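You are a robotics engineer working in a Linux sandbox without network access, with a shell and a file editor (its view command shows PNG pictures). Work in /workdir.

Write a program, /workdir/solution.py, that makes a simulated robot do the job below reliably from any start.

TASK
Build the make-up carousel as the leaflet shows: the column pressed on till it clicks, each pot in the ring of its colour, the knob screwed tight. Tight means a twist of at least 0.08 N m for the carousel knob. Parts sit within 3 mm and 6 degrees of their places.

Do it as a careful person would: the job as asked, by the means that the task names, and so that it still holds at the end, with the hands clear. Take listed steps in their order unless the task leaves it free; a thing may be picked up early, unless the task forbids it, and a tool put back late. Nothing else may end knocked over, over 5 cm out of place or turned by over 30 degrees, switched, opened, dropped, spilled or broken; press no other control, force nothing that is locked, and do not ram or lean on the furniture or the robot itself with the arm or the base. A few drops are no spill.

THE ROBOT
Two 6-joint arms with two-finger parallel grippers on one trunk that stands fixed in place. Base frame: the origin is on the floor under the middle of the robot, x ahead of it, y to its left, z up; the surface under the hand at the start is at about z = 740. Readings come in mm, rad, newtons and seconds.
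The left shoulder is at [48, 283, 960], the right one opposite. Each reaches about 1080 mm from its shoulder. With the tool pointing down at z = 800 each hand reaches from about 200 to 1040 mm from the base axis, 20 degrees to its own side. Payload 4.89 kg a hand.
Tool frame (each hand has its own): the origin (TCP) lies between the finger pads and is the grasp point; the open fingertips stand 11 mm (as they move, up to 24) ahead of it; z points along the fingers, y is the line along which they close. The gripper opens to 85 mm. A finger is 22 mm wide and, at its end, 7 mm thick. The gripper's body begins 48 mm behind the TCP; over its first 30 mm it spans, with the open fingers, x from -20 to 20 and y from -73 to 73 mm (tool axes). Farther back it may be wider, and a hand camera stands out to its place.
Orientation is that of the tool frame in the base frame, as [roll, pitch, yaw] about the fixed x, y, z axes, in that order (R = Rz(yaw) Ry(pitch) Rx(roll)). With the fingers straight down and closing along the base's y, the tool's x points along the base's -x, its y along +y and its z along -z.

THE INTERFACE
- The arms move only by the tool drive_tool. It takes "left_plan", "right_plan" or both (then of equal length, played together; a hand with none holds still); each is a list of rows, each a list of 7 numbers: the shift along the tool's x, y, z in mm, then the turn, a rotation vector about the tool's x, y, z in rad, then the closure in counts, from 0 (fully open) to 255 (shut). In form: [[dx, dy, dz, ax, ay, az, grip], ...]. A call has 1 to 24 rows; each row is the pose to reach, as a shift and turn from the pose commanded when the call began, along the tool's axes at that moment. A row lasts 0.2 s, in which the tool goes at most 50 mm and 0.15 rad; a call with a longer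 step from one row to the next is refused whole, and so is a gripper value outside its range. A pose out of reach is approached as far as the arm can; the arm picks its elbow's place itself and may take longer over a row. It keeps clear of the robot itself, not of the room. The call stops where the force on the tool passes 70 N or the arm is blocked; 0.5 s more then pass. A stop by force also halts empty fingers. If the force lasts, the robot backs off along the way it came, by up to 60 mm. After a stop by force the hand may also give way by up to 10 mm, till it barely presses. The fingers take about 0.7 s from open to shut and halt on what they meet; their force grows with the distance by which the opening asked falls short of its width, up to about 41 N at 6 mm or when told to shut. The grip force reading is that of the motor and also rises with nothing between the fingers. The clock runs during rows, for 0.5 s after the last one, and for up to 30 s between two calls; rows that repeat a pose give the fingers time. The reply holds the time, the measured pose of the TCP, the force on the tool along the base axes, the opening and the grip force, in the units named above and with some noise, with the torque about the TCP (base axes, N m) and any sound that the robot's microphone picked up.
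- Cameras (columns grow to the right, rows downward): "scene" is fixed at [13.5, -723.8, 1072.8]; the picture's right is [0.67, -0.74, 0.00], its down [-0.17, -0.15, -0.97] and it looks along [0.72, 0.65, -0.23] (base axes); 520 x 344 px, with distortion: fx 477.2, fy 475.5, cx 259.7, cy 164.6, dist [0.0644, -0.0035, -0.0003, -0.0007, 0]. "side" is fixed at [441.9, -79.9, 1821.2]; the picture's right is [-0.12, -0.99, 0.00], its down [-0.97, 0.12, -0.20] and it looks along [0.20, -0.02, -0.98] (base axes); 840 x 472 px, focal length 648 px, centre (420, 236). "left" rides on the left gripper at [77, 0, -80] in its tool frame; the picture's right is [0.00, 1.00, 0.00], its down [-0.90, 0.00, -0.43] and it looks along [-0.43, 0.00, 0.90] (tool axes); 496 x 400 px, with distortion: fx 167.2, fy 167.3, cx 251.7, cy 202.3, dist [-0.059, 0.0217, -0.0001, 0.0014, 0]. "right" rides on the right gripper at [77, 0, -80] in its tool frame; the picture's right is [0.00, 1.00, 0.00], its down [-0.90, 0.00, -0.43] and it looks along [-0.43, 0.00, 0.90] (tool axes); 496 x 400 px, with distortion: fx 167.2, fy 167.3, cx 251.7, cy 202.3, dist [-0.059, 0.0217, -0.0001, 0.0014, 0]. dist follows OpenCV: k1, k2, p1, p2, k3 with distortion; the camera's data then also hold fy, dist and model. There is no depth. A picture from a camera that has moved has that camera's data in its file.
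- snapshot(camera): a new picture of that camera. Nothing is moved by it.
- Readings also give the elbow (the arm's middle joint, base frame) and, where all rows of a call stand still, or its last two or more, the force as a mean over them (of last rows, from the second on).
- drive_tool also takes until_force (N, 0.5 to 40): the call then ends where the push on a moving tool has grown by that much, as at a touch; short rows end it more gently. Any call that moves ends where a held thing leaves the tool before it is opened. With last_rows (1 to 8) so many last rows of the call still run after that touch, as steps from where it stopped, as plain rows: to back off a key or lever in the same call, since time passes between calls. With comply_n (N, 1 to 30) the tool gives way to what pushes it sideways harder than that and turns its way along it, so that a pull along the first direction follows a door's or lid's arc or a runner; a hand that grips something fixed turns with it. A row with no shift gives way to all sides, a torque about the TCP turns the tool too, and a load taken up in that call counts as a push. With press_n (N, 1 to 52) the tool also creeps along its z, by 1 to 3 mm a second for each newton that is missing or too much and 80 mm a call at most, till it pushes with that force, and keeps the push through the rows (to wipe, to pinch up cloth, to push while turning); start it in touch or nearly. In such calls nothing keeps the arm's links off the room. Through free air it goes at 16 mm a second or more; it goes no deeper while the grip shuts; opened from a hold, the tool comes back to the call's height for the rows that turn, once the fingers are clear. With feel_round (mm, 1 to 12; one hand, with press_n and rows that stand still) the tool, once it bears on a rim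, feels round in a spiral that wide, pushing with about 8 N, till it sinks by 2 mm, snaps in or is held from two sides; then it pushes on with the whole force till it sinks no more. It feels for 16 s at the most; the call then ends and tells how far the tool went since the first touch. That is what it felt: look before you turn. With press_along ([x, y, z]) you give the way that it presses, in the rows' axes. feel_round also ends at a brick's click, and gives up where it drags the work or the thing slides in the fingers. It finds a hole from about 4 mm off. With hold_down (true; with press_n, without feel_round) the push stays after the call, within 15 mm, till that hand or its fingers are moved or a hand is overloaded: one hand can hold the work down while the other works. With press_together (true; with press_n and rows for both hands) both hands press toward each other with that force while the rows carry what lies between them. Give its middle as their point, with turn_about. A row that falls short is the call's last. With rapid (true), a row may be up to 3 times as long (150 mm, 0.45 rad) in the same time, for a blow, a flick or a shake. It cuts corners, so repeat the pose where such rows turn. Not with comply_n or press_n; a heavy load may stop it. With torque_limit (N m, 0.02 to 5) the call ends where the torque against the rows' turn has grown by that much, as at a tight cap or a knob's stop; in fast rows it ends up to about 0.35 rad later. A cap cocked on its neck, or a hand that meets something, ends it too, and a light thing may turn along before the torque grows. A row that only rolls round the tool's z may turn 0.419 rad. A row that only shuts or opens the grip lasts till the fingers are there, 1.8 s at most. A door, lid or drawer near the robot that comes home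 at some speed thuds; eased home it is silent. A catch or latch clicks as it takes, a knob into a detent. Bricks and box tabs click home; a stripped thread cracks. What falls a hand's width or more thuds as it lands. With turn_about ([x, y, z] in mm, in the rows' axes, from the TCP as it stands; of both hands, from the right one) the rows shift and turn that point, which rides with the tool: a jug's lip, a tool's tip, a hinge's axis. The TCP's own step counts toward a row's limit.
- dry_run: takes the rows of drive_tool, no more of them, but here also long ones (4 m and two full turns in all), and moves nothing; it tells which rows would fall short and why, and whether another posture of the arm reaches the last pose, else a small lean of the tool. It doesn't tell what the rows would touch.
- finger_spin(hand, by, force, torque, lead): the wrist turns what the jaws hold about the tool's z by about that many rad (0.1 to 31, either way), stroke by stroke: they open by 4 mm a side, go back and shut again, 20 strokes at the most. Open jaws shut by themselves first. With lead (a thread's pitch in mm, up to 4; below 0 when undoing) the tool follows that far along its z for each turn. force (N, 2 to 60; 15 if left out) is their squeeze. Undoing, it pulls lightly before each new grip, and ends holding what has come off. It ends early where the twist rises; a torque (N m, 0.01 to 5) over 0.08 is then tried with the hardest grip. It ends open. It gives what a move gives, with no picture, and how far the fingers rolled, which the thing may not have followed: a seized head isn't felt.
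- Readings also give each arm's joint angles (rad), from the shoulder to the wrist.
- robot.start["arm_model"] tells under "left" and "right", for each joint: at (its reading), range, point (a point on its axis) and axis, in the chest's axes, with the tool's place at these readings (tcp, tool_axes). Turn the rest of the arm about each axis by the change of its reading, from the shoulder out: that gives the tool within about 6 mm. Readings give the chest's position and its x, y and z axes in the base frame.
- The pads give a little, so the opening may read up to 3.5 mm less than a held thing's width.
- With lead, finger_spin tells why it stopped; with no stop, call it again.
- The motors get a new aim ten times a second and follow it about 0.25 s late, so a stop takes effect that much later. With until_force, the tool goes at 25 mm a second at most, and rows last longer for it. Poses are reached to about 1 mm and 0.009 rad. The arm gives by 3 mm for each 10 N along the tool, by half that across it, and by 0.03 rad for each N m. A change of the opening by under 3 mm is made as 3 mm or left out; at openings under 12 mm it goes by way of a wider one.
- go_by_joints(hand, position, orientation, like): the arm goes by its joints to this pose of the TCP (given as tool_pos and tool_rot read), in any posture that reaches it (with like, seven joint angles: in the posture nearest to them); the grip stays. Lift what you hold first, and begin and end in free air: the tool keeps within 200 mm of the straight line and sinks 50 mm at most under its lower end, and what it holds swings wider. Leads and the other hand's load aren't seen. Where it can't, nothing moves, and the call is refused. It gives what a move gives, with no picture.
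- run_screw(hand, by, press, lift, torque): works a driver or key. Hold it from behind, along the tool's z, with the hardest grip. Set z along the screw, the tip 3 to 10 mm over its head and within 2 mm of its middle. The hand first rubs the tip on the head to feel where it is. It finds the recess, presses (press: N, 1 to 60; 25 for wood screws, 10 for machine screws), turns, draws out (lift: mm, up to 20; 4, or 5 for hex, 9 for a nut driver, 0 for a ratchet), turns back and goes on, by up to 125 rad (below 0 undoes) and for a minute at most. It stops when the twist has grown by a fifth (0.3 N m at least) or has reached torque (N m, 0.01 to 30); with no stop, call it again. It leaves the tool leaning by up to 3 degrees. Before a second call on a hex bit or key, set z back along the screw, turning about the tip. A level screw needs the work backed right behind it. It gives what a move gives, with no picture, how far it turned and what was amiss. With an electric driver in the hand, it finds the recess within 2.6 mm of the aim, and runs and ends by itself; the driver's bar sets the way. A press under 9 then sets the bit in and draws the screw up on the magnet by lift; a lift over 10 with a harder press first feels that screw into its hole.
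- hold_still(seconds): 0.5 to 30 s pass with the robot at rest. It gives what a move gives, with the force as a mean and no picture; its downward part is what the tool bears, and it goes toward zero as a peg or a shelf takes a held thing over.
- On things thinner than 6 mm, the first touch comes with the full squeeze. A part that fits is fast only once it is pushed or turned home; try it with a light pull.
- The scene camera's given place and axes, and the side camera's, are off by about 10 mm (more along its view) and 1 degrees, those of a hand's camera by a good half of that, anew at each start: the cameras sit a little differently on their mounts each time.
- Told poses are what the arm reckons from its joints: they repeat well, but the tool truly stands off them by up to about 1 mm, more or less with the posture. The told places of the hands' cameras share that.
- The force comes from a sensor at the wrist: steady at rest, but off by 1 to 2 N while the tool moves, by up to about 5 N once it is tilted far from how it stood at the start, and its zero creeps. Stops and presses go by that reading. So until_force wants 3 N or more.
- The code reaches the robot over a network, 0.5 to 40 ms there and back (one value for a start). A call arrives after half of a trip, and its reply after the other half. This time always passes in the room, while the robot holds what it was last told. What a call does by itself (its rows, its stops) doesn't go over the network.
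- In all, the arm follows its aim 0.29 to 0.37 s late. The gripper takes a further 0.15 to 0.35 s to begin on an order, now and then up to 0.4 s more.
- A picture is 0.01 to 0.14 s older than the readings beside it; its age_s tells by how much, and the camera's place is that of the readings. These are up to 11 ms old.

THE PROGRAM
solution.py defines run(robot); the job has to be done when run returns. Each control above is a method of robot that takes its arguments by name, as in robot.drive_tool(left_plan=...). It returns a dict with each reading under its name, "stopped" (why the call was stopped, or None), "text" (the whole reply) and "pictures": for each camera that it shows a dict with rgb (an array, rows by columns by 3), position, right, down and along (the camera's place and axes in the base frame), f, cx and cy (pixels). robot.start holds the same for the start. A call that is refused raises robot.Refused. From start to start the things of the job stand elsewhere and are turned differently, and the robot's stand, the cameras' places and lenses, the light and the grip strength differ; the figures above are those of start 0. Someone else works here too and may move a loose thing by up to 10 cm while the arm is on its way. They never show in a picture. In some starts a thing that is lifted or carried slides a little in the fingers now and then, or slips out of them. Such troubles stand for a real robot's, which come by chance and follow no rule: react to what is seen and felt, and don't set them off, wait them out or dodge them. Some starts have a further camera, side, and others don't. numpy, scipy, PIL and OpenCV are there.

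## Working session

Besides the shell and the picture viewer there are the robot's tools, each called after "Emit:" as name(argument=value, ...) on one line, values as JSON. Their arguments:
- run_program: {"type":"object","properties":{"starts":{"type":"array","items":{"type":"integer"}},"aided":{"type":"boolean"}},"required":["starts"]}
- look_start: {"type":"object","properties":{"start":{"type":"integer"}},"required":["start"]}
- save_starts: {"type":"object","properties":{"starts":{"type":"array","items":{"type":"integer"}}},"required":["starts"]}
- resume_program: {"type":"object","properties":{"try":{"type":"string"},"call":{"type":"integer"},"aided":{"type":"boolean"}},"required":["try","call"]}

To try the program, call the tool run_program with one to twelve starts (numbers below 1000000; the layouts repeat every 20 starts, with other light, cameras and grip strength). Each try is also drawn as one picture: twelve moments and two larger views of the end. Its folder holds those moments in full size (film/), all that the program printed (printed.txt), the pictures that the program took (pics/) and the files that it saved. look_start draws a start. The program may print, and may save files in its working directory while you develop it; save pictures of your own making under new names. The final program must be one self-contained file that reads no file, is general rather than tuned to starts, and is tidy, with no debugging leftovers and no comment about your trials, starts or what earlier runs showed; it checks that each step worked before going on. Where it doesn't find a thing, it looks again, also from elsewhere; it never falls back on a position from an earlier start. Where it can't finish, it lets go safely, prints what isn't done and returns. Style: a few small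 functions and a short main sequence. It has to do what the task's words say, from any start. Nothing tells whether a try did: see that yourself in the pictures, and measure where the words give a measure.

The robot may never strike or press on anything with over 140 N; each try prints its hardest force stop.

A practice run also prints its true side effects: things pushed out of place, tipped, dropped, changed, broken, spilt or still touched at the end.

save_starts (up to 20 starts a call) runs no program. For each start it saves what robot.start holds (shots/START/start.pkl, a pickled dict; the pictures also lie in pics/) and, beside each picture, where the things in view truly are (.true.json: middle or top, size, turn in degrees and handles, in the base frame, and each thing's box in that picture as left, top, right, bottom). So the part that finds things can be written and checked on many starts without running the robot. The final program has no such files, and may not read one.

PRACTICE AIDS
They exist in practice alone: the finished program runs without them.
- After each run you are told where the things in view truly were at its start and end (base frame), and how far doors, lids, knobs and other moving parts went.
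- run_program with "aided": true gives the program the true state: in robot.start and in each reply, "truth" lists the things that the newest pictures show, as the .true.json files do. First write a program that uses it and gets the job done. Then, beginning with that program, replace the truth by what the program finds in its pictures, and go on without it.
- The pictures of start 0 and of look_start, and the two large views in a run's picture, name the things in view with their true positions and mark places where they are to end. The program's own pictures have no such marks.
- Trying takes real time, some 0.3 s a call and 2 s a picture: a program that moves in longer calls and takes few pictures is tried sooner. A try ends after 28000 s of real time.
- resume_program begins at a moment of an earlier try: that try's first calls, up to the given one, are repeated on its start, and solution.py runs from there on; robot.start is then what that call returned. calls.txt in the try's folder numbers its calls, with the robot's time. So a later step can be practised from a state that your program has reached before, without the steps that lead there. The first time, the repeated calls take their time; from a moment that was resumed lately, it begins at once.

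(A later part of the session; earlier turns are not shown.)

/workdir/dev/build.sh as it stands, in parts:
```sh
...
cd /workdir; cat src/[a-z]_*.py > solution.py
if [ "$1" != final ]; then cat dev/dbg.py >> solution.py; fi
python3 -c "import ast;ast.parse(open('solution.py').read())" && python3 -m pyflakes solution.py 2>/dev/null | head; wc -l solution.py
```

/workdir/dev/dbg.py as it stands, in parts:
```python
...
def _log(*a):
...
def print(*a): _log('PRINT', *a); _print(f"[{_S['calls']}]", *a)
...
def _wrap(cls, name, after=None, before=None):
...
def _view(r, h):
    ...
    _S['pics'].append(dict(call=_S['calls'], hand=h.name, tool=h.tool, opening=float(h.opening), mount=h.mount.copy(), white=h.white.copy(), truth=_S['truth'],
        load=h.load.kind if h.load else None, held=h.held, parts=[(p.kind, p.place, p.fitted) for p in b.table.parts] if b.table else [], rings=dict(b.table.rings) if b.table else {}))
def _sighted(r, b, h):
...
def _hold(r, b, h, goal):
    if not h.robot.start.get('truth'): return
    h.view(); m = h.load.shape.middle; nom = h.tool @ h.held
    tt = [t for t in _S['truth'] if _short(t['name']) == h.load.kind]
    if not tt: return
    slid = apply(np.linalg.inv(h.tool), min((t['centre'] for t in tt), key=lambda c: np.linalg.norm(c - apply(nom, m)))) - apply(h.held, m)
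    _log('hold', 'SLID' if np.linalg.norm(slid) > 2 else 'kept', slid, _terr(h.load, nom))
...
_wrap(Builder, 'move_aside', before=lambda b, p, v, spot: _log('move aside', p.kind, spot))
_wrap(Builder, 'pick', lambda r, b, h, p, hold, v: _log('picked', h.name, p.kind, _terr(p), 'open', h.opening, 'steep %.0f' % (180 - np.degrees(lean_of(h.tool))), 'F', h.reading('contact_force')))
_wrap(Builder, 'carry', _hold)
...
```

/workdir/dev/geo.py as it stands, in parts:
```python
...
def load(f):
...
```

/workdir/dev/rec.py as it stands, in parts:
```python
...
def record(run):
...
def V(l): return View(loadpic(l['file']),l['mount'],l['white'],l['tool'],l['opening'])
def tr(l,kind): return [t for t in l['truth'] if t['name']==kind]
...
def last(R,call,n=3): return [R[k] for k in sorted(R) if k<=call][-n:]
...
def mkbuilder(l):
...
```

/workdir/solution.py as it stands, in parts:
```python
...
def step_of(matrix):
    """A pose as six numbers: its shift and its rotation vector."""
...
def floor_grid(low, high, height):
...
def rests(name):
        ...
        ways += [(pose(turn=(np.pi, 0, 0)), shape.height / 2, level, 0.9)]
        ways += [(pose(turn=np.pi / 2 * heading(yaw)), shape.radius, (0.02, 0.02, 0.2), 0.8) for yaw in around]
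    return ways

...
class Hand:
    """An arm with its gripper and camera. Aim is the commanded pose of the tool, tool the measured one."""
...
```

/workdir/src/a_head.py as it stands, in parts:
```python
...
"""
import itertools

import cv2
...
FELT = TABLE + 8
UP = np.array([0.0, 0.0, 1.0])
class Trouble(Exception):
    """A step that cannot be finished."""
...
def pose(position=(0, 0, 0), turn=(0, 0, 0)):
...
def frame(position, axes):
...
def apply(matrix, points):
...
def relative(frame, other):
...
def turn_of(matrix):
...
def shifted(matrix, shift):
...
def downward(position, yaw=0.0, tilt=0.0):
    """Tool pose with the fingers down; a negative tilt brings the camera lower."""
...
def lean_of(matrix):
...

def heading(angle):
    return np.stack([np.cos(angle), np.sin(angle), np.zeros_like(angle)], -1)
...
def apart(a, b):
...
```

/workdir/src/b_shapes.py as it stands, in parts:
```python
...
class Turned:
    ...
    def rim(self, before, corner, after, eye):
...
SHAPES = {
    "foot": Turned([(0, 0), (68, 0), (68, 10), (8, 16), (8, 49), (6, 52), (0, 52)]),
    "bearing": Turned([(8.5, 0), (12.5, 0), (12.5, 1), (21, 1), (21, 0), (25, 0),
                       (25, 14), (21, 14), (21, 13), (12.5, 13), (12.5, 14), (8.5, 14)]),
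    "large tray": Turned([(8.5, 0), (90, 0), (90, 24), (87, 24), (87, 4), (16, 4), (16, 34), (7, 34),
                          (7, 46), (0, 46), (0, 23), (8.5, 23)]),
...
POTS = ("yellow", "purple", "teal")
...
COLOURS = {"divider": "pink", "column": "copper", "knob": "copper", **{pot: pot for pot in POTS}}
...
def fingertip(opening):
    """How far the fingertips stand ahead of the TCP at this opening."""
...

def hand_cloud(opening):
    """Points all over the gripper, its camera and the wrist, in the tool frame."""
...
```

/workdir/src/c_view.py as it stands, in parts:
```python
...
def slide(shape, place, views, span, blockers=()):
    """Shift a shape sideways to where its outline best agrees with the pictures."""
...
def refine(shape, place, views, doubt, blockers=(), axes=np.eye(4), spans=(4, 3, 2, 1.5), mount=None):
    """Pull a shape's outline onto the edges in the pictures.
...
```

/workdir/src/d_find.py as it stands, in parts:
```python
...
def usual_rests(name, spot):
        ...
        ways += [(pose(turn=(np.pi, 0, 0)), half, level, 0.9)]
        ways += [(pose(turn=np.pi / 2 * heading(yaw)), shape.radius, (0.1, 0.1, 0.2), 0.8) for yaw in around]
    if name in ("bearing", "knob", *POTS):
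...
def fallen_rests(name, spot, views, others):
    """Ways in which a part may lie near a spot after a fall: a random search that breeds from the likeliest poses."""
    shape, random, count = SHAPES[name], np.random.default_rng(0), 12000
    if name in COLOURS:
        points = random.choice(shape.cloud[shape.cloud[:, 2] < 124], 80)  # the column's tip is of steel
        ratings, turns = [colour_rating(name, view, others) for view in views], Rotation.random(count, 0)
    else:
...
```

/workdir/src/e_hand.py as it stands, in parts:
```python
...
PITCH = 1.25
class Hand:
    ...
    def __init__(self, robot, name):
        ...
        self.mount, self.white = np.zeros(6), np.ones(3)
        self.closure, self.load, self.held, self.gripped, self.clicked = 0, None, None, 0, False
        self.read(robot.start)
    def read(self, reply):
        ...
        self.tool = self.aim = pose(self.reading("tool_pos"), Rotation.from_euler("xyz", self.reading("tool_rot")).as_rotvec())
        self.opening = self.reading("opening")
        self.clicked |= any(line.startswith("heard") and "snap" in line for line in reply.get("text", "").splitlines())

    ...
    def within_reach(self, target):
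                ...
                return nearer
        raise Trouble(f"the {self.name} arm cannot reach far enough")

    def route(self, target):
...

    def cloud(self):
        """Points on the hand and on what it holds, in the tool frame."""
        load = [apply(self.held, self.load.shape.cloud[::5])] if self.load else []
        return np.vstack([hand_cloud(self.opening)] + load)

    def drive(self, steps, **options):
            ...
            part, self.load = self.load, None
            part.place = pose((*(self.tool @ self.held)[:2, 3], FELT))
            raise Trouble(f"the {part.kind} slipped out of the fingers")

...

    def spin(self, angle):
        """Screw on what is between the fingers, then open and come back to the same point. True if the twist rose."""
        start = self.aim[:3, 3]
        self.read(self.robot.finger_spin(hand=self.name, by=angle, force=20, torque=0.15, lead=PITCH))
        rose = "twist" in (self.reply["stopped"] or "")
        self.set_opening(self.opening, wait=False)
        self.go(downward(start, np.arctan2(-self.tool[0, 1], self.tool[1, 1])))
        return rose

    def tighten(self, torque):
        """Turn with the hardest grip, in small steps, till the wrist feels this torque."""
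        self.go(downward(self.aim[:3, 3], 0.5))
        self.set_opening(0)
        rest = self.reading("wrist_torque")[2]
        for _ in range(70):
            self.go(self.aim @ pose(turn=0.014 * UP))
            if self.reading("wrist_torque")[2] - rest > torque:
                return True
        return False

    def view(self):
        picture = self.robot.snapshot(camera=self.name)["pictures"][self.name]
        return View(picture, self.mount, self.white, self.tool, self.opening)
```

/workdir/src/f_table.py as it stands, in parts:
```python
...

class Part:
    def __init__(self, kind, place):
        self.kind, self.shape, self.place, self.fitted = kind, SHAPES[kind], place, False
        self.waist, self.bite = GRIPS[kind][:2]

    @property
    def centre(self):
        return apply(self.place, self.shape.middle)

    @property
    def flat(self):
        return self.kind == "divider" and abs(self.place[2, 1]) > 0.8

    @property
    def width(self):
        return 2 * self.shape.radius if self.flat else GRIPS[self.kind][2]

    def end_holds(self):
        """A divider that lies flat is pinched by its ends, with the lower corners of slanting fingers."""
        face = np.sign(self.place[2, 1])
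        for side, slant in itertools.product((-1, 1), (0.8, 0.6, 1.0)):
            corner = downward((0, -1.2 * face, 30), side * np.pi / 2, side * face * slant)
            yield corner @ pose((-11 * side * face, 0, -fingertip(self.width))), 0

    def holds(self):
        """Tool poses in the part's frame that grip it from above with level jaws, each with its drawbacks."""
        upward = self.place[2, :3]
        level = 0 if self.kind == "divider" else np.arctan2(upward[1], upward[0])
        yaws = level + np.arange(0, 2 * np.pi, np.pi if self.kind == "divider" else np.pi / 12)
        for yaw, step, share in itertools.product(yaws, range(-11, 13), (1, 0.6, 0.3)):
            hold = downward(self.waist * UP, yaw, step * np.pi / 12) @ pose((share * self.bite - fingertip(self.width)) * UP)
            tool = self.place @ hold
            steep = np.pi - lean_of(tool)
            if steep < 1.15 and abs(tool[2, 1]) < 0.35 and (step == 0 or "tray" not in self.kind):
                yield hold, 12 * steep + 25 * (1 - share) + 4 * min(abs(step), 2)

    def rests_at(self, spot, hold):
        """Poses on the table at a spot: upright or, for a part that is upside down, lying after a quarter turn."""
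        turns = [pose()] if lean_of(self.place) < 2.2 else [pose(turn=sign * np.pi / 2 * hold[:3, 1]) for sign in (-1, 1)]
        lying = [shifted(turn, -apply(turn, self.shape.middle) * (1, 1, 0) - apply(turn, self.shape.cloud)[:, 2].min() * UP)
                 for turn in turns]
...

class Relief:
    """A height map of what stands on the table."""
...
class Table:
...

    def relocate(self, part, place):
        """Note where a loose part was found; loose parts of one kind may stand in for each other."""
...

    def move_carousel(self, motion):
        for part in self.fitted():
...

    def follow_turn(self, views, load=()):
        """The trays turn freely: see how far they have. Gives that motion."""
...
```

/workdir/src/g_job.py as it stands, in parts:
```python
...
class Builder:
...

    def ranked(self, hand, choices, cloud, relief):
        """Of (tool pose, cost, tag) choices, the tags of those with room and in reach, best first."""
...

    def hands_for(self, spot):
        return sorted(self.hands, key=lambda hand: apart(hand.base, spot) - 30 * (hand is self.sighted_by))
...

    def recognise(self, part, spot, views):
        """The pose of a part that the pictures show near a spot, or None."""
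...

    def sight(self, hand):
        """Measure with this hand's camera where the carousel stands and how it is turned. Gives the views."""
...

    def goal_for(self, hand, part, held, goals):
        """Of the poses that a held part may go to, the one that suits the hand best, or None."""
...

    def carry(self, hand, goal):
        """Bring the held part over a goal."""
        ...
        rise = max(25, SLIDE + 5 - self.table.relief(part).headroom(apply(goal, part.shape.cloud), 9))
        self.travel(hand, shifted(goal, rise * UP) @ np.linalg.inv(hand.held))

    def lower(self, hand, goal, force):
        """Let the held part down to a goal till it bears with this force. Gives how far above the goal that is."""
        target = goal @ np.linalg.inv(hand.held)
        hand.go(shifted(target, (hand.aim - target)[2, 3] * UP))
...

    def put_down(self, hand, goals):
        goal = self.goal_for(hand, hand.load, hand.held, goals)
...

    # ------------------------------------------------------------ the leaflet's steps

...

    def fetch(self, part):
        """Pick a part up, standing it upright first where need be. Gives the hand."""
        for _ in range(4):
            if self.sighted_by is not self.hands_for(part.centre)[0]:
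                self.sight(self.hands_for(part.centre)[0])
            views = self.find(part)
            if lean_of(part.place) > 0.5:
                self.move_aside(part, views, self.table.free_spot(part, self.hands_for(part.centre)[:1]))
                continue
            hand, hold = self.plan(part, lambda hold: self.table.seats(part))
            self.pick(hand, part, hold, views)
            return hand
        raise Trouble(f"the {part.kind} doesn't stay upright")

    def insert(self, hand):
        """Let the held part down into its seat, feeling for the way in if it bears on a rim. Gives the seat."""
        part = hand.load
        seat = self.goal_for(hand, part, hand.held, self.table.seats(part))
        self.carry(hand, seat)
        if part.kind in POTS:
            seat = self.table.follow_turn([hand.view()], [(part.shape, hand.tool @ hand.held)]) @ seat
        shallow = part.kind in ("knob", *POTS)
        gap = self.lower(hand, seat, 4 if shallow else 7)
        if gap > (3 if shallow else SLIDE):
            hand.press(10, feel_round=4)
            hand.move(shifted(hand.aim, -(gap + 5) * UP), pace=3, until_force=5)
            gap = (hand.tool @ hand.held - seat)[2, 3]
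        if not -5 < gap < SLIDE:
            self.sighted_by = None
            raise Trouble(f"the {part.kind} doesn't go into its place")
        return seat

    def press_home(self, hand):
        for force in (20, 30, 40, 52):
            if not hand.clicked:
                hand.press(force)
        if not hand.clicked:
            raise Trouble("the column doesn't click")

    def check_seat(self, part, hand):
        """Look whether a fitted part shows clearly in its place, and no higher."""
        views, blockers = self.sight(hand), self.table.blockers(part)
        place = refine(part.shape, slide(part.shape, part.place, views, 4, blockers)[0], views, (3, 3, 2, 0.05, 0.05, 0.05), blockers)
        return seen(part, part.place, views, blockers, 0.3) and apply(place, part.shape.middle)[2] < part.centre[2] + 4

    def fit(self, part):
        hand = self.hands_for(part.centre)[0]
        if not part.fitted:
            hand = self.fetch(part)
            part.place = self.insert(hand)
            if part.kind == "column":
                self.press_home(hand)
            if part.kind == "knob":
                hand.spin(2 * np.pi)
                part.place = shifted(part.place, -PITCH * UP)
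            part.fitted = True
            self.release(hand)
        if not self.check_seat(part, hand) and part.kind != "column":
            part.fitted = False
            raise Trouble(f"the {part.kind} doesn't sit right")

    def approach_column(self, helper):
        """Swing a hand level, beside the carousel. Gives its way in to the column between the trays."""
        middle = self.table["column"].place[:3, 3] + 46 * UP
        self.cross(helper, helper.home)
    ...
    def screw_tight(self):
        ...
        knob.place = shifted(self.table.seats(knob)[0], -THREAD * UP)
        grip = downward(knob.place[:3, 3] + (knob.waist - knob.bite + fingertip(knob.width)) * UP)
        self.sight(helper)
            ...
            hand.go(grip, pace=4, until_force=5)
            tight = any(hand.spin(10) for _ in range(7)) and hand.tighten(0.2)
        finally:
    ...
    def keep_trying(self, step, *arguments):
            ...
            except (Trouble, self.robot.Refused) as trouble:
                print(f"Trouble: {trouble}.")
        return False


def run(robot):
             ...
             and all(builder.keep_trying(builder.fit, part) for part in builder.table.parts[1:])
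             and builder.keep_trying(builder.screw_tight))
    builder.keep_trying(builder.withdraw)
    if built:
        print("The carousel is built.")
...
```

```bash
cd /workdir && python3 - <<'EOF'
def sub(path, old, new):
    s=open(path).read()
    assert s.count(old)==1, (path, old, s.count(old))
    open(path,'w').write(s.replace(old,new))
def between(path, a, b, new):
    s=open(path).read(); i=s.index(a); j=s.index(b,i) if b else len(s)
    open(path,'w').write(s[:i]+new+s[j:])

sub('src/a_head.py','import itertools\n','import functools\nimport itertools\n')
sub('src/a_head.py','''def heading(angle):''','''def from_above(tool):
    return lean_of(tool) > np.pi - 1.15


def heading(angle):''')
sub('src/b_shapes.py','def hand_cloud(opening):','@functools.lru_cache\ndef hand_cloud(opening):')
sub('src/d_find.py','shape.radius, (0.1, 0.1, 0.2), 0.8)','shape.radius, (0.02, 0.02, 0.2), 0.8)')
sub('src/d_find.py','np.random.default_rng(0)','np.random.default_rng()')
sub('src/d_find.py','Rotation.random(count, 0)','Rotation.random(count)')

# ---- hand
sub('src/e_hand.py','''        self.opening = self.reading("opening")
''','''        self.opening = float(self.reading("opening"))
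''')
sub('src/e_hand.py','''        raise Trouble(f"the {self.name} arm cannot reach far enough")
''','''        return target
''')
sub('src/e_hand.py','''            part.place = pose((*(self.tool @ self.held)[:2, 3], FELT))
''','''            part.place, part.fallen = self.tool @ self.held, True
''')
between('src/e_hand.py','    def spin(','    def view(','''    def spin(self, angle):
        """Screw on what is between the fingers, then open and come back to the same pose. True if the twist rose."""
        start = self.aim
        self.read(self.robot.finger_spin(hand=self.name, by=angle, force=20, torque=0.15, lead=PITCH))
        rose = "twist" in (self.reply["stopped"] or "")
        self.set_opening(self.opening, wait=False)
        self.go(*self.route(start)[1:])
        return rose

    def tighten(self, torque):
        """Turn with the hardest grip, in small steps, till the wrist feels this torque. False if it doesn't."""
        start, opening = self.aim, self.opening
        self.set_opening(0)
        rest = self.reading("wrist_torque")[2]
        for _ in range(50):
            self.go(self.aim @ pose(turn=0.007 * UP))
            if self.reading("wrist_torque")[2] - rest > torque:
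                return True
        self.set_opening(opening)
        self.go(start)
        return False

''')

# ---- table
between('src/f_table.py','class Part:','class Relief:','''class Part:
    """A part of the kit. A hold is a pose of the tool in the part's frame."""

    def __init__(self, kind, place):
        self.kind, self.shape, self.place = kind, SHAPES[kind], place
        self.waist, self.bite, self.girth = GRIPS[kind]
        self.fitted = self.fallen = False

    @property
    def centre(self):
        return apply(self.place, self.shape.middle)

    def width(self, hold):
        return round(2 * abs(hold[:3, 1]) @ self.shape.half) if self.kind == "divider" else self.girth

    def waist_holds(self):
        upward = self.place[2, :3]
        yaws = (0, np.pi) if self.kind == "divider" else np.arctan2(upward[1], upward[0]) + np.arange(24) * np.pi / 12
        for yaw, step, share in itertools.product(yaws, [0] if "tray" in self.kind else range(-11, 13), (1, 0.6, 0.3)):
            hold = downward(self.waist * UP, yaw, step * np.pi / 12) @ pose((share * self.bite - fingertip(self.girth)) * UP)
            if self.kind == "divider" or abs((self.place @ hold)[2, 1]) < 0.35:
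                yield hold, 25 * (1 - share) + 4 * min(abs(step), 2)

    def edge_holds(self):
        """A divider that has fallen over is pinched by its ends with slanting fingers, or else square on by any edges."""
        face = np.sign(self.place[2, 1])
        for side, slant in itertools.product((-face, face), (0.8, 0.6, 1.0)):
            corner = downward((0, -1.2 * face, 30), side * face * np.pi / 2, side * slant)
            yield corner @ pose((-11 * side, 0, -fingertip(62))), 40
        for yaw, depth in itertools.product(AROUND[::6], (1.2, 5)):
            hold = pose(self.shape.middle, (face * np.pi / 2, 0, 0)) @ yaw
            yield hold @ pose((depth - fingertip(self.width(hold))) * UP), 50 - depth

    def holds(self):
        """The holds that come from above, each with its drawbacks; most so if it can't stand the part upright."""
        fallen_over = self.kind == "divider" and abs(self.place[2, 1]) > 0.3
        for hold, cost in itertools.chain(self.waist_holds(), self.edge_holds() if fallen_over else ()):
            if from_above(self.place @ hold):
                yield hold, cost + 12 * (np.pi - lean_of(self.place @ hold)) + 100 * (not from_above(hold))

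    def rests_at(self, spot, hold):
        """Poses on the table at a spot: upright if the hold allows it, else lying."""
        axis = np.eye(3)[0] if self.kind == "divider" else hold[:3, 1]
        turns = [pose()] if from_above(hold) else [pose(turn=sign * np.pi / 2 * axis) for sign in (-1, 1)]
        rests = [shifted(turn, -apply(turn, self.shape.middle) * (1, 1, 0) - apply(turn, self.shape.cloud)[:, 2].min() * UP)
                 for turn in turns]
        return [pose(spot) @ yaw @ rest for rest in rests for yaw in AROUND]


''')
between('src/f_table.py','    def relocate(','    def move_carousel','''    def lookalikes(self, part):
        return [other for other in self.parts if other is not part and COLOURS.get(other.kind) == COLOURS.get(part.kind)]

    def twin_at(self, part, place):
        """Another part of the same kind that is known to be at this place, or None."""
        return next((other for other in self.lookalikes(part) if other.kind == part.kind
                     and np.linalg.norm(other.centre - apply(place, part.shape.middle)) < 10), None)

    def relocate(self, part, place):
        """Note where a loose part was found; parts of one kind may stand in for each other."""
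        twin = self.twin_at(part, place)
        if twin:
            twin.place, twin.fallen = part.place, part.fallen
        part.place = place

    def let_fall(self, part):
        """Take it that a part has come down on whatever is below it."""
        room = self.relief(part).headroom(apply(part.place, part.shape.cloud), 3)
        part.place = shifted(part.place, -max(room, 0) * UP)

''')

# ---- job
between('src/g_job.py','    def ranked(','    def hands_for','''    def ranked(self, hand, choices, relief):
        """Of (tool pose, opening, cost, tag) choices, the tags of those with room and in reach, best first."""
        costs = [cost + relief.crowding(apply(tool, hand_cloud(opening))) + np.linalg.norm(turn_of(relative(hand.home, tool)))
                 for tool, opening, cost, _ in choices]
        for index in np.argsort(costs):
            tool, *_, tag = choices[index]
            if costs[index] < np.inf and hand.reaches(tool, shifted(tool, 70 * UP)):
                yield tag

''')
between('src/g_job.py','    def recognise(','    def sight(','''    def fits_near(self, part, spot, views):
        """The poses near a spot in which the pictures show such a part, each with its evidence."""
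        kind, guesses, shown = part.kind, [], False
        for level in self.table.levels(spot):
            guesses = self.table.spots(kind, views, spot[:2] - 140, spot[:2] + 140, level, 6 if kind == "divider" else 3)
            for guess in sorted(guesses, key=lambda guess: apart(guess, spot) * (kind == "divider")):
                fit = best_fit(kind, usual_rests(kind, guess), views, {"column": 30, "divider": 24}.get(kind, 14))
                if seen(part, fit[0], views):
                    yield fit
                    shown |= seen(part, fit[0], views, clearly=0.45)
                    if not part.fallen:
                        break
        if part.fallen or not shown:
            others = [(other.shape, other.place) for other in self.table.lookalikes(part)]
            for guess in [spot] + guesses:
                fit = best_fit(kind, fallen_rests(kind, np.r_[guess[:2], spot[2]], views, others), views, 8)
                if seen(part, fit[0], views, clearly=0.3):
                    yield fit

    def recognise(self, part, spot, views):
        """The pose of a loose part near a spot, or None. Its twins only count if it doesn't show itself."""
        fits = [(self.table.twin_at(part, place), evidence, place) for place, evidence in self.fits_near(part, spot, views)]
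        fits = [(evidence * (0.4 if twin else 1), place) for twin, evidence, place in fits if not (twin and twin.fitted)]
        return max(fits, key=lambda fit: fit[0])[1] if fits else None

    def guesses(self, part):
        yield from (part.centre, part.centre)
        yield from self.table.spots(part.kind, self.survey(), self.table.low, self.table.high)
        if self.table.fitted():
            yield self.table.deck().centre

    def find(self, part):
        """Look for a loose part where it was last, then all over the table. Gives the close views of it."""
        if part.fallen:
            self.table.let_fall(part)
        for spot in self.guesses(part):
            for _ in range(3):
                views = self.look_round(self.hands_for(spot)[0], spot, max(915, spot[2] + 70))
                place = self.recognise(part, spot, views)
                if place is None:
                    break
                self.table.relocate(part, settled(part, place, views))
                if apart(part.centre, spot) < 35:
                    return views
                spot = part.centre
        raise Trouble(f"the {part.kind} is not to be found")

''')
between('src/g_job.py','    def goal_for(','    def carry(','''    def goal_for(self, hand, part, hold, goals):
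        """Of the poses that a part so held may go to, the one that suits the hand best, or None."""
        choices = [(goal @ hold, part.width(hold) + 12, 0, goal) for goal in goals if from_above(goal @ hold)]
        return next(self.ranked(hand, choices, self.table.relief(part)), None)

    def plan(self, part, goals):
        """A hand, hold and opening with which to take a part and bring it to one of its goals(hold), or None."""
        choices = [(part.place @ hold, part.width(hold) + play, cost + extra, (hold, part.width(hold) + play))
                   for hold, cost in part.holds() for play, extra in ((18, 0), (9, 30))]
        for hand in self.hands_for(part.centre):
            for hold, opening in self.ranked(hand, choices, self.table.relief(part)):
                if self.goal_for(hand, part, hold, goals(hold)) is not None:
                    return hand, hold, opening
        return None

    def pick(self, part, views, hand, hold, opening):
        """Take a last look from just above the part, then grip it."""
        back = pose((apply(np.linalg.inv(hold), part.shape.cloud)[:, 2].min() - fingertip(opening) - 14) * UP)
        hand.set_opening(opening, wait=False)
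        self.travel(hand, part.place @ hold @ back)
        latest = hand.view()
        place = refine(part.shape, part.place, [latest], (3, 3, 0, 0, 0, 0.02))
        if not seen(part, place, [latest]) or apart(place[:3, 3], part.place[:3, 3]) > 4:
            raise Trouble(f"the {part.kind} is no longer where it was")
        part.place = settled(part, place, [view for view in views if seen(part, place, [view])] + [latest])
        hand.go(part.place @ hold @ back)
        if not hand.move(part.place @ hold, pace=4, until_force=5):
            raise Trouble(f"the fingers touched something beside the {part.kind}")
        hand.set_opening(0)
        if abs(hand.opening - part.width(hold)) > 3.5:
            raise Trouble(f"the fingers didn't close on the {part.kind}")
        hand.load, hand.hold, hand.gripped, hand.clicked, part.fallen = part, hold, hand.opening, False, False

''')
between('src/g_job.py','    def put_down(','    # ------------------------------------------------------------ the leaflet','''    def put_down(self, hand, spot):
        """Set the held part down on the table: upright if the hold allows it, else lying."""
        goals = hand.load.rests_at(spot, hand.hold)
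        goal = self.goal_for(hand, hand.load, hand.hold, goals)
        if goal is None:
            goal = min(goals, key=lambda goal: np.linalg.norm(turn_of(relative(hand.tool, goal @ hand.hold))))
        self.carry(hand, goal)
        self.lower(hand, goal, 4)
        hand.load.place = hand.carried()
        self.release(hand)

    def move_aside(self, part, views, spot):
        plan = self.plan(part, lambda hold: part.rests_at(spot, hold))
        if plan is None:
            raise Trouble(f"there is no room to grip the {part.kind}")
        self.pick(part, views, *plan)
        self.put_down(plan[0], spot)

    def let_go(self):
        """Free both hands: what they hold is put on the table."""
        for hand in self.hands:
            if hand.load:
                hand.load.place = hand.carried()
                self.put_down(hand, self.table.free_spot(hand.load, [hand]))
            elif hand.closure == 255:
                hand.set_opening(hand.opening + 14)

''')
between('src/g_job.py','    def fetch(','    def press_home','''    def fetch(self, part):
        """Pick a part up for its seat; where it lies badly, it is first stood somewhere else. Gives the hand."""
        def seats(hold):
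            return self.table.seats(part) if part.kind != "knob" or lean_of(hold) > 3.1 else []

        for _ in range(4):
            views, deck = self.find(part), self.table.deck()
            covers = "tray" in part.kind and apart(part.centre, deck.centre) < part.shape.radius + deck.shape.radius
            plan = None if covers or lean_of(part.place) > 0.5 else self.plan(part, seats)
            if plan:
                if self.sighted_by is not plan[0]:
                    self.sight(plan[0])
                self.pick(part, views, *plan)
                return plan[0]
            self.move_aside(part, views, self.table.free_spot(part, self.hands_for(part.centre)[:1]))
            self.sighted_by = None
        raise Trouble(f"the {part.kind} doesn't stay upright")

    def insert(self, hand):
        """Let the held part down into its seat, feeling for the way in if it bears on a rim. Gives the seat."""
        part = hand.load
        seat = self.goal_for(hand, part, hand.hold, self.table.seats(part))
        if seat is None:
            raise Trouble(f"there is no room to fit the {part.kind}")
        self.carry(hand, seat)
        if part.kind in POTS:
            seat = self.table.follow_turn([hand.view()], [(part.shape, hand.carried())]) @ seat
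        shallow = part.kind in ("knob", *POTS)
        gap = self.lower(hand, seat, 4 if shallow else 7)
        if gap > (3 if shallow else SLIDE):
            hand.press(10, feel_round=4)
            hand.move(shifted(hand.aim, -(gap + 5) * UP), pace=3, until_force=5)
            gap = (hand.carried() - seat)[2, 3]
        if not -5 < gap < SLIDE:
            raise Trouble(f"the {part.kind} doesn't go into its place")
        return seat

''')
between('src/g_job.py','    def check_seat(','    def approach_column','''    def check_seat(self, part, hand):
        """Look whether a fitted part shows clearly in its place, and no higher."""
        views, blockers = self.sight(hand), self.table.blockers(part)
        level = refine(part.shape, part.place, views, (1, 1, 0, 0, 0, 0.02), blockers, spans=(2, 1.5))
        free = refine(part.shape, slide(part.shape, part.place, views, 4, blockers)[0], views, (3, 3, 2, 0.05, 0.05, 0.05), blockers)
        return seen(part, level, views, blockers, 0.33) and apply(free, part.shape.middle)[2] < part.centre[2] + 4

    def fit(self, part):
        """Put a part in its place, unless it is there already, and check it."""
        hand = self.sighted_by or self.hands[0]
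        if not part.fitted:
            hand = self.fetch(part)
            part.place = self.insert(hand)
            if part.kind == "column":
                self.press_home(hand)
            if part.kind == "knob":
                hand.spin(2 * np.pi)
                part.place = shifted(part.place, -PITCH * UP)
            part.fitted = True
            self.release(hand)
        if not self.check_seat(part, hand) and part.kind != "column":
            part.fitted, part.fallen = False, True
            raise Trouble(f"the {part.kind} doesn't sit right")

''')
s=open('src/g_job.py').read()
s=s.replace('shifted(goal, rise * UP) @ np.linalg.inv(hand.held)','shifted(goal, rise * UP) @ hand.hold').replace('target = goal @ np.linalg.inv(hand.held)','target = goal @ hand.hold')
s=s.replace('knob.width','knob.girth')
s=s.replace('any(hand.spin(10) for _ in range(7)) and hand.tighten(0.2)','any(hand.spin(10) and hand.tighten(0.18) for _ in range(8))')
s=s.replace('''                print(f"Trouble: {trouble}.")
''','''                print(f"Trouble: {trouble}.")
                self.sighted_by = None
''')
s=s.replace('''             and builder.keep_trying(builder.screw_tight))
''','''             and builder.keep_trying(builder.screw_tight)
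             and all(builder.keep_trying(builder.fit, builder.table[pot]) for pot in POTS))
''')
open('src/g_job.py','w').write(s)
s=open('src/e_hand.py').read()
s=s.replace('self.load, self.held, self.gripped','self.load, self.hold, self.gripped').replace('self.tool @ self.held, True','self.carried(), True')
s=s.replace('apply(self.held, self.load.shape.cloud[::5])','apply(np.linalg.inv(self.hold), self.load.shape.cloud[::5])')
s=s.replace('''    def cloud(self):''','''    def carried(self):
        """The pose of the held part."""
        return self.tool @ np.linalg.inv(self.hold)

    def cloud(self):''')
s=s.replace('hand_cloud(self.opening)','hand_cloud(round(self.opening))')
open('src/e_hand.py','w').write(s)
s=open('dev/dbg.py').read()
s=s.replace('h.tool @ h.held','h.carried()').replace('apply(h.held, m)','apply(np.linalg.inv(h.hold), m)').replace('held=h.held','hold=h.hold').replace('lambda r, b, h, p, hold, v: _log(\'picked\'','lambda r, b, p, v, h, hold, o: _log(\'picked\'')
s=s.replace("(p.kind, p.place, p.fitted) for p in b.table.parts] if b.table else [],","(p.kind, p.place, p.fitted) for p in b.table.parts] if b.table else [], fallen=[p.fallen for p in b.table.parts] if b.table else [], board=(b.table.board, b.table.half, b.table.holders) if b.table else None,")
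open('dev/dbg.py','w').write(s)
EOF
grep -n "\.held\|\.width\b" src/*.py dev/dbg.py | grep -v "width(" ; dev/build.sh; sed -n '/def approach_column/,$p' src/g_job.py
```

```text
1448 solution.py
    def approach_column(self, helper):
        """Swing a hand level, beside the carousel. Gives its way in to the column between the trays."""
        middle = self.table["column"].place[:3, 3] + 46 * UP
        self.cross(helper, helper.home)
        for skew in (0.15, 0.35, 0.6, 0):
            toward = unit((middle - helper.base) * (1, 1, 0)) @ pose(turn=-helper.side * skew * UP)[:3, :3]
            grip = frame(middle - 10 * toward, [UP, np.cross(toward, UP), toward])
            way = [shifted(grip, 140 * UP - 150 * toward), shifted(grip, -115 * toward), grip]
            if all(helper.solve(tool, WRIST_LEVEL) is not None for tool in way) and helper.swing(way[0], WRIST_LEVEL):
                return way
        raise Trouble("the column is out of the other hand's reach")

    def screw_tight(self):
        """One hand holds the column, which would turn along, while the other turns the knob till it is tight."""
        knob = self.table["knob"]
        hand = self.sighted_by or self.hands[0]
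        helper = self.other(hand)
        knob.place = shifted(self.table.seats(knob)[0], -THREAD * UP)
        grip = downward(knob.place[:3, 3] + (knob.waist - knob.bite + fingertip(knob.girth)) * UP)
        self.sight(helper)
        way = self.approach_column(helper)
        try:
            helper.set_opening(50, wait=False)
            helper.go(way[1])
            helper.go(way[2], pace=5, until_force=6)
            helper.set_opening(0)
            hand.set_opening(knob.girth + 16, wait=False)
            self.cross(hand, shifted(grip, 40 * UP))
            hand.go(grip, pace=4, until_force=5)
            tight = any(hand.spin(10) and hand.tighten(0.18) for _ in range(8))
        finally:
            hand.set_opening(knob.girth + 16)
            self.cross(hand, hand.home)
            helper.set_opening(50)
            helper.move(way[1], way[0])
            helper.swing(helper.home, ELBOW_UP)
        if not (tight and self.check_seat(knob, hand)):
            raise Trouble("the knob is not screwed tight")

    def withdraw(self):
        for hand in self.hands:
            self.cross(hand, hand.home)

    def keep_trying(self, step, *arguments):
        """Run a step, several times if need be. True once it has worked."""
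        for _ in range(6):
            try:
                self.let_go()
                step(*arguments)
                return True
            except (Trouble, self.robot.Refused) as trouble:
                print(f"Trouble: {trouble}.")
                self.sighted_by = None
        return False


def run(robot):
    builder = Builder(robot)
    built = (builder.keep_trying(builder.get_ready)
             and builder.keep_trying(builder.place_foot)
             and all(builder.keep_trying(builder.fit, part) for part in builder.table.parts[1:])
             and builder.keep_trying(builder.screw_tight)
             and all(builder.keep_trying(builder.fit, builder.table[pot]) for pot in POTS))
    builder.keep_trying(builder.withdraw)
    if built:
        print("The carousel is built.")
    else:
        missing = [part.kind for part in builder.table.parts if not part.fitted] if builder.table else SHAPES
        print(f"Not done: the knob is not screwed tight. Parts not fitted: {', '.join(missing) or 'none'}.")
```

```bash
cd /workdir && python3 - <<'EOF'
def sub(path, old, new):
    s=open(path).read()
    assert s.count(old)==1, (path, old, s.count(old))
    open(path,'w').write(s.replace(old,new))
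sub('src/f_table.py','''    def follow_turn(''','''    def in_seat(self, part):
        """Whether a loose part has been found right in its place."""
        offsets = [step_of(relative(seat, part.place)) for seat in self.seats(part)]
        return any(np.linalg.norm(off[:3]) < 3 and np.linalg.norm(off[3:5]) < 0.06 and abs(off[5]) < 0.14 for off in offsets)

    def follow_turn(''')
sub('src/g_job.py','''        """Pick a part up for its seat; where it lies badly, it is first stood somewhere else. Gives the hand."""
''','''        """Pick a part up for its seat; where it lies badly, it is first stood somewhere else.

        Gives the hand, or None for a part that turns out to be in its seat.
        """
''')
sub('src/g_job.py','''            covers = "tray"''','''            if part.kind != "column" and self.table.in_seat(part):
                return None
            covers = "tray"''')
s=open('src/g_job.py').read()
i=s.index('    def fit(self'); j=s.index('    def approach_column')
s=s[:i]+'''    def fit(self, part):
        """Put a part in its place, unless it is there already, and check it."""
        hand = self.sighted_by or self.hands[0]
        if not part.fitted:
            hand = self.fetch(part)
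            if hand is None:
                part.fitted, part.fallen = True, False
                return
            part.place = self.insert(hand)
            if part.kind == "column":
                self.press_home(hand)
            if part.kind == "knob":
                hand.spin(2 * np.pi)
                part.place = shifted(part.place, -PITCH * UP)
            part.fitted = True
            self.release(hand)
        if not self.check_seat(part, hand) and part.kind != "column":
            part.fitted, part.fallen = False, True
            raise Trouble(f"the {part.kind} doesn't sit right")

'''+s[j:]
open('src/g_job.py','w').write(s)
EOF
cat > dev/drop.py <<'EOF'

# ======== DROP TEST (not part of the final program)
_rng = np.random.default_rng()
_D = dict(armed=False, done=set())
def _arm(r, b, p, v, h, hold, o):
    if id(p) not in _D['done']:
        _D['done'].add(id(p)); _D['armed'] = _rng.random() < {'foot': 0.3, 'bearing': 0.2, 'divider': 0.3}.get(p.kind, 0.5)
_wrap(Builder, 'pick', _arm)
_drive = Hand.drive
def _dropping(h, steps, **o):
    if _D['armed'] and h.load and not o and len(steps) > 5:
        _D['armed'] = False
        k = int(_rng.integers(3, min(len(steps) - 1, 14) + 1)); wide = int(255 * max(0, 1 - (h.gripped + 12) / 85))
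        rows = [[*map(float, s), wide if i >= k - 2 else 255] for i, s in enumerate(steps[:k + 1])]
        h.read(h.robot.drive_tool(**{f"{h.name}_plan": rows}))
        _log('DROPPED', h.load.kind, 'row', k, 'of', len(steps), h.tool[:3, 3])
        return _drive(h, np.zeros((1, 6)))
    return _drive(h, steps, **o)
Hand.drive = _dropping
Builder.screw_tight = lambda b: None
POTS_CHECKED = True
EOF
cat > dev/build.sh <<'EOF'
#!/bin/bash
cd /workdir; cat src/[a-z]_*.py > solution.py
if [ "$1" != final ]; then cat dev/dbg.py >> solution.py; fi
if [ "$1" = drop ]; then cat dev/drop.py >> solution.py; fi
python3 -c "import ast;ast.parse(open('solution.py').read())" && python3 -m pyflakes solution.py 2>/dev/null | head; wc -l solution.py
EOF
cat >> dev/rec.py <<'EOF'
_mk=mktable
def mktable(l):
    T=_mk(l)
    for p,f in zip(T.parts,l.get('fallen',[])): p.fallen=f
    if l.get('board'):
        T.board,T.half,T.holders=l['board']; T.low,T.high=T.board[:2,3]-(390,560),T.board[:2,3]+(185,560)
        T.fixed=apply(T.board,floor_grid(-T.half,T.half,8).reshape(-1,3))
    return T
EOF
cat > dev/t_plan.py <<'EOF'
exec(open('/workdir/dev/rec.py').read())
import warnings; warnings.filterwarnings('ignore')
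for run,call,kind in [('020_start162',262,'column'),('020_start159',152,'large tray'),('019_start88',226,'divider'),('020_start141',308,'purple'),('020_start193',380,'knob'),('020_start193',143,'divider')]:
    R=record(run); L=last(R,call); vs=[V(l) for l in L]; b=mkbuilder(L[-1]); T=b.table
    T.fixed=floor_grid((500,-500),(900,400),748).reshape(-1,3)
    part=[p for p in T.parts if p.kind==kind and not p.fitted][0]; part.fallen=call!=143
    t0=time.time(); T.let_fall(part); place=b.recognise(part,part.centre,vs); T.relocate(part,settled(part,place,vs)); t1=time.time()
    t=min(tr(L[-1],kind),key=lambda t:np.linalg.norm(t['centre']-part.centre))
    spot=np.array([600,300.,748]); pl=b.plan(part,lambda hold:part.rests_at(spot,hold))
    print(run,kind,part.centre-t['centre'],'lean %.0f'%np.degrees(lean_of(part.place)),'%.1f %.1f s'%(t1-t0,time.time()-t1),pl and (pl[0].name,pl[2],'steep %.0f hold %.0f'%(180-np.degrees(lean_of(part.place@pl[1])),180-np.degrees(lean_of(pl[1])))),T.in_seat(part))
for turn,z in (((np.pi/2,0,0),750),((-np.pi/2,0,0),750),((1.0,0,0),750),((0.6,0,0),750)):
    part.place=pose((600,250,z),(0,0,0.7))@pose(turn=turn); pl=b.plan(part,lambda hold:part.rests_at(spot,hold))
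    print(turn,pl and (pl[0].name,pl[2],'steep %.0f hold %.0f'%(180-np.degrees(lean_of(part.place@pl[1])),180-np.degrees(lean_of(pl[1])))),len(list(part.holds())))
part.place=pose((600,250,766))@pose(turn=(0,0.5,0))@pose(turn=(np.pi/2,0,0)); pl=b.plan(part,lambda hold:part.rests_at(spot,hold))
print(pl and (pl[0].name,pl[2],'steep %.0f hold %.0f'%(180-np.degrees(lean_of(part.place@pl[1])),180-np.degrees(lean_of(pl[1])))))
EOF
python3 dev/t_plan.py; dev/build.sh drop
```

```text
020_start162 column [0.18 1.76 1.57] lean 33 16.3 0.2 s ('left', 32, 'steep 33 hold 0') False
020_start159 large tray [ 0.29 -0.09  1.45] lean 16 6.6 0.1 s ('right', 50, 'steep 16 hold 0') False
019_start88 divider [-0.46 -0.26 -0.9 ] lean 22 17.5 0.1 s ('left', 22, 'steep 22 hold 0') False
020_start141 purple [-0.8   0.43  1.03] lean 94 5.7 0.1 s ('right', np.float64(52.0), 'steep 34 hold 60') False
020_start193 knob [ 0.05 -0.56  0.58] lean 179 5.6 0.5 s ('left', 50, 'steep 30 hold 150') False
020_start193 divider [-0.26  0.31  0.  ] lean 0 0.8 0.1 s ('right', 22, 'steep 0 hold 0') False
(1.5707963267948966, 0, 0) ('left', 80, 'steep 33 hold 57') 14
(-1.5707963267948966, 0, 0) ('left', 80, 'steep 44 hold 46') 14
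(1.0, 0, 0) ('left', 22, 'steep 57 hold 0') 44
(0.6, 0, 0) ('left', 22, 'steep 34 hold 0') 68
('left', 64, 'steep 29 hold 90')
1482 solution.py
```

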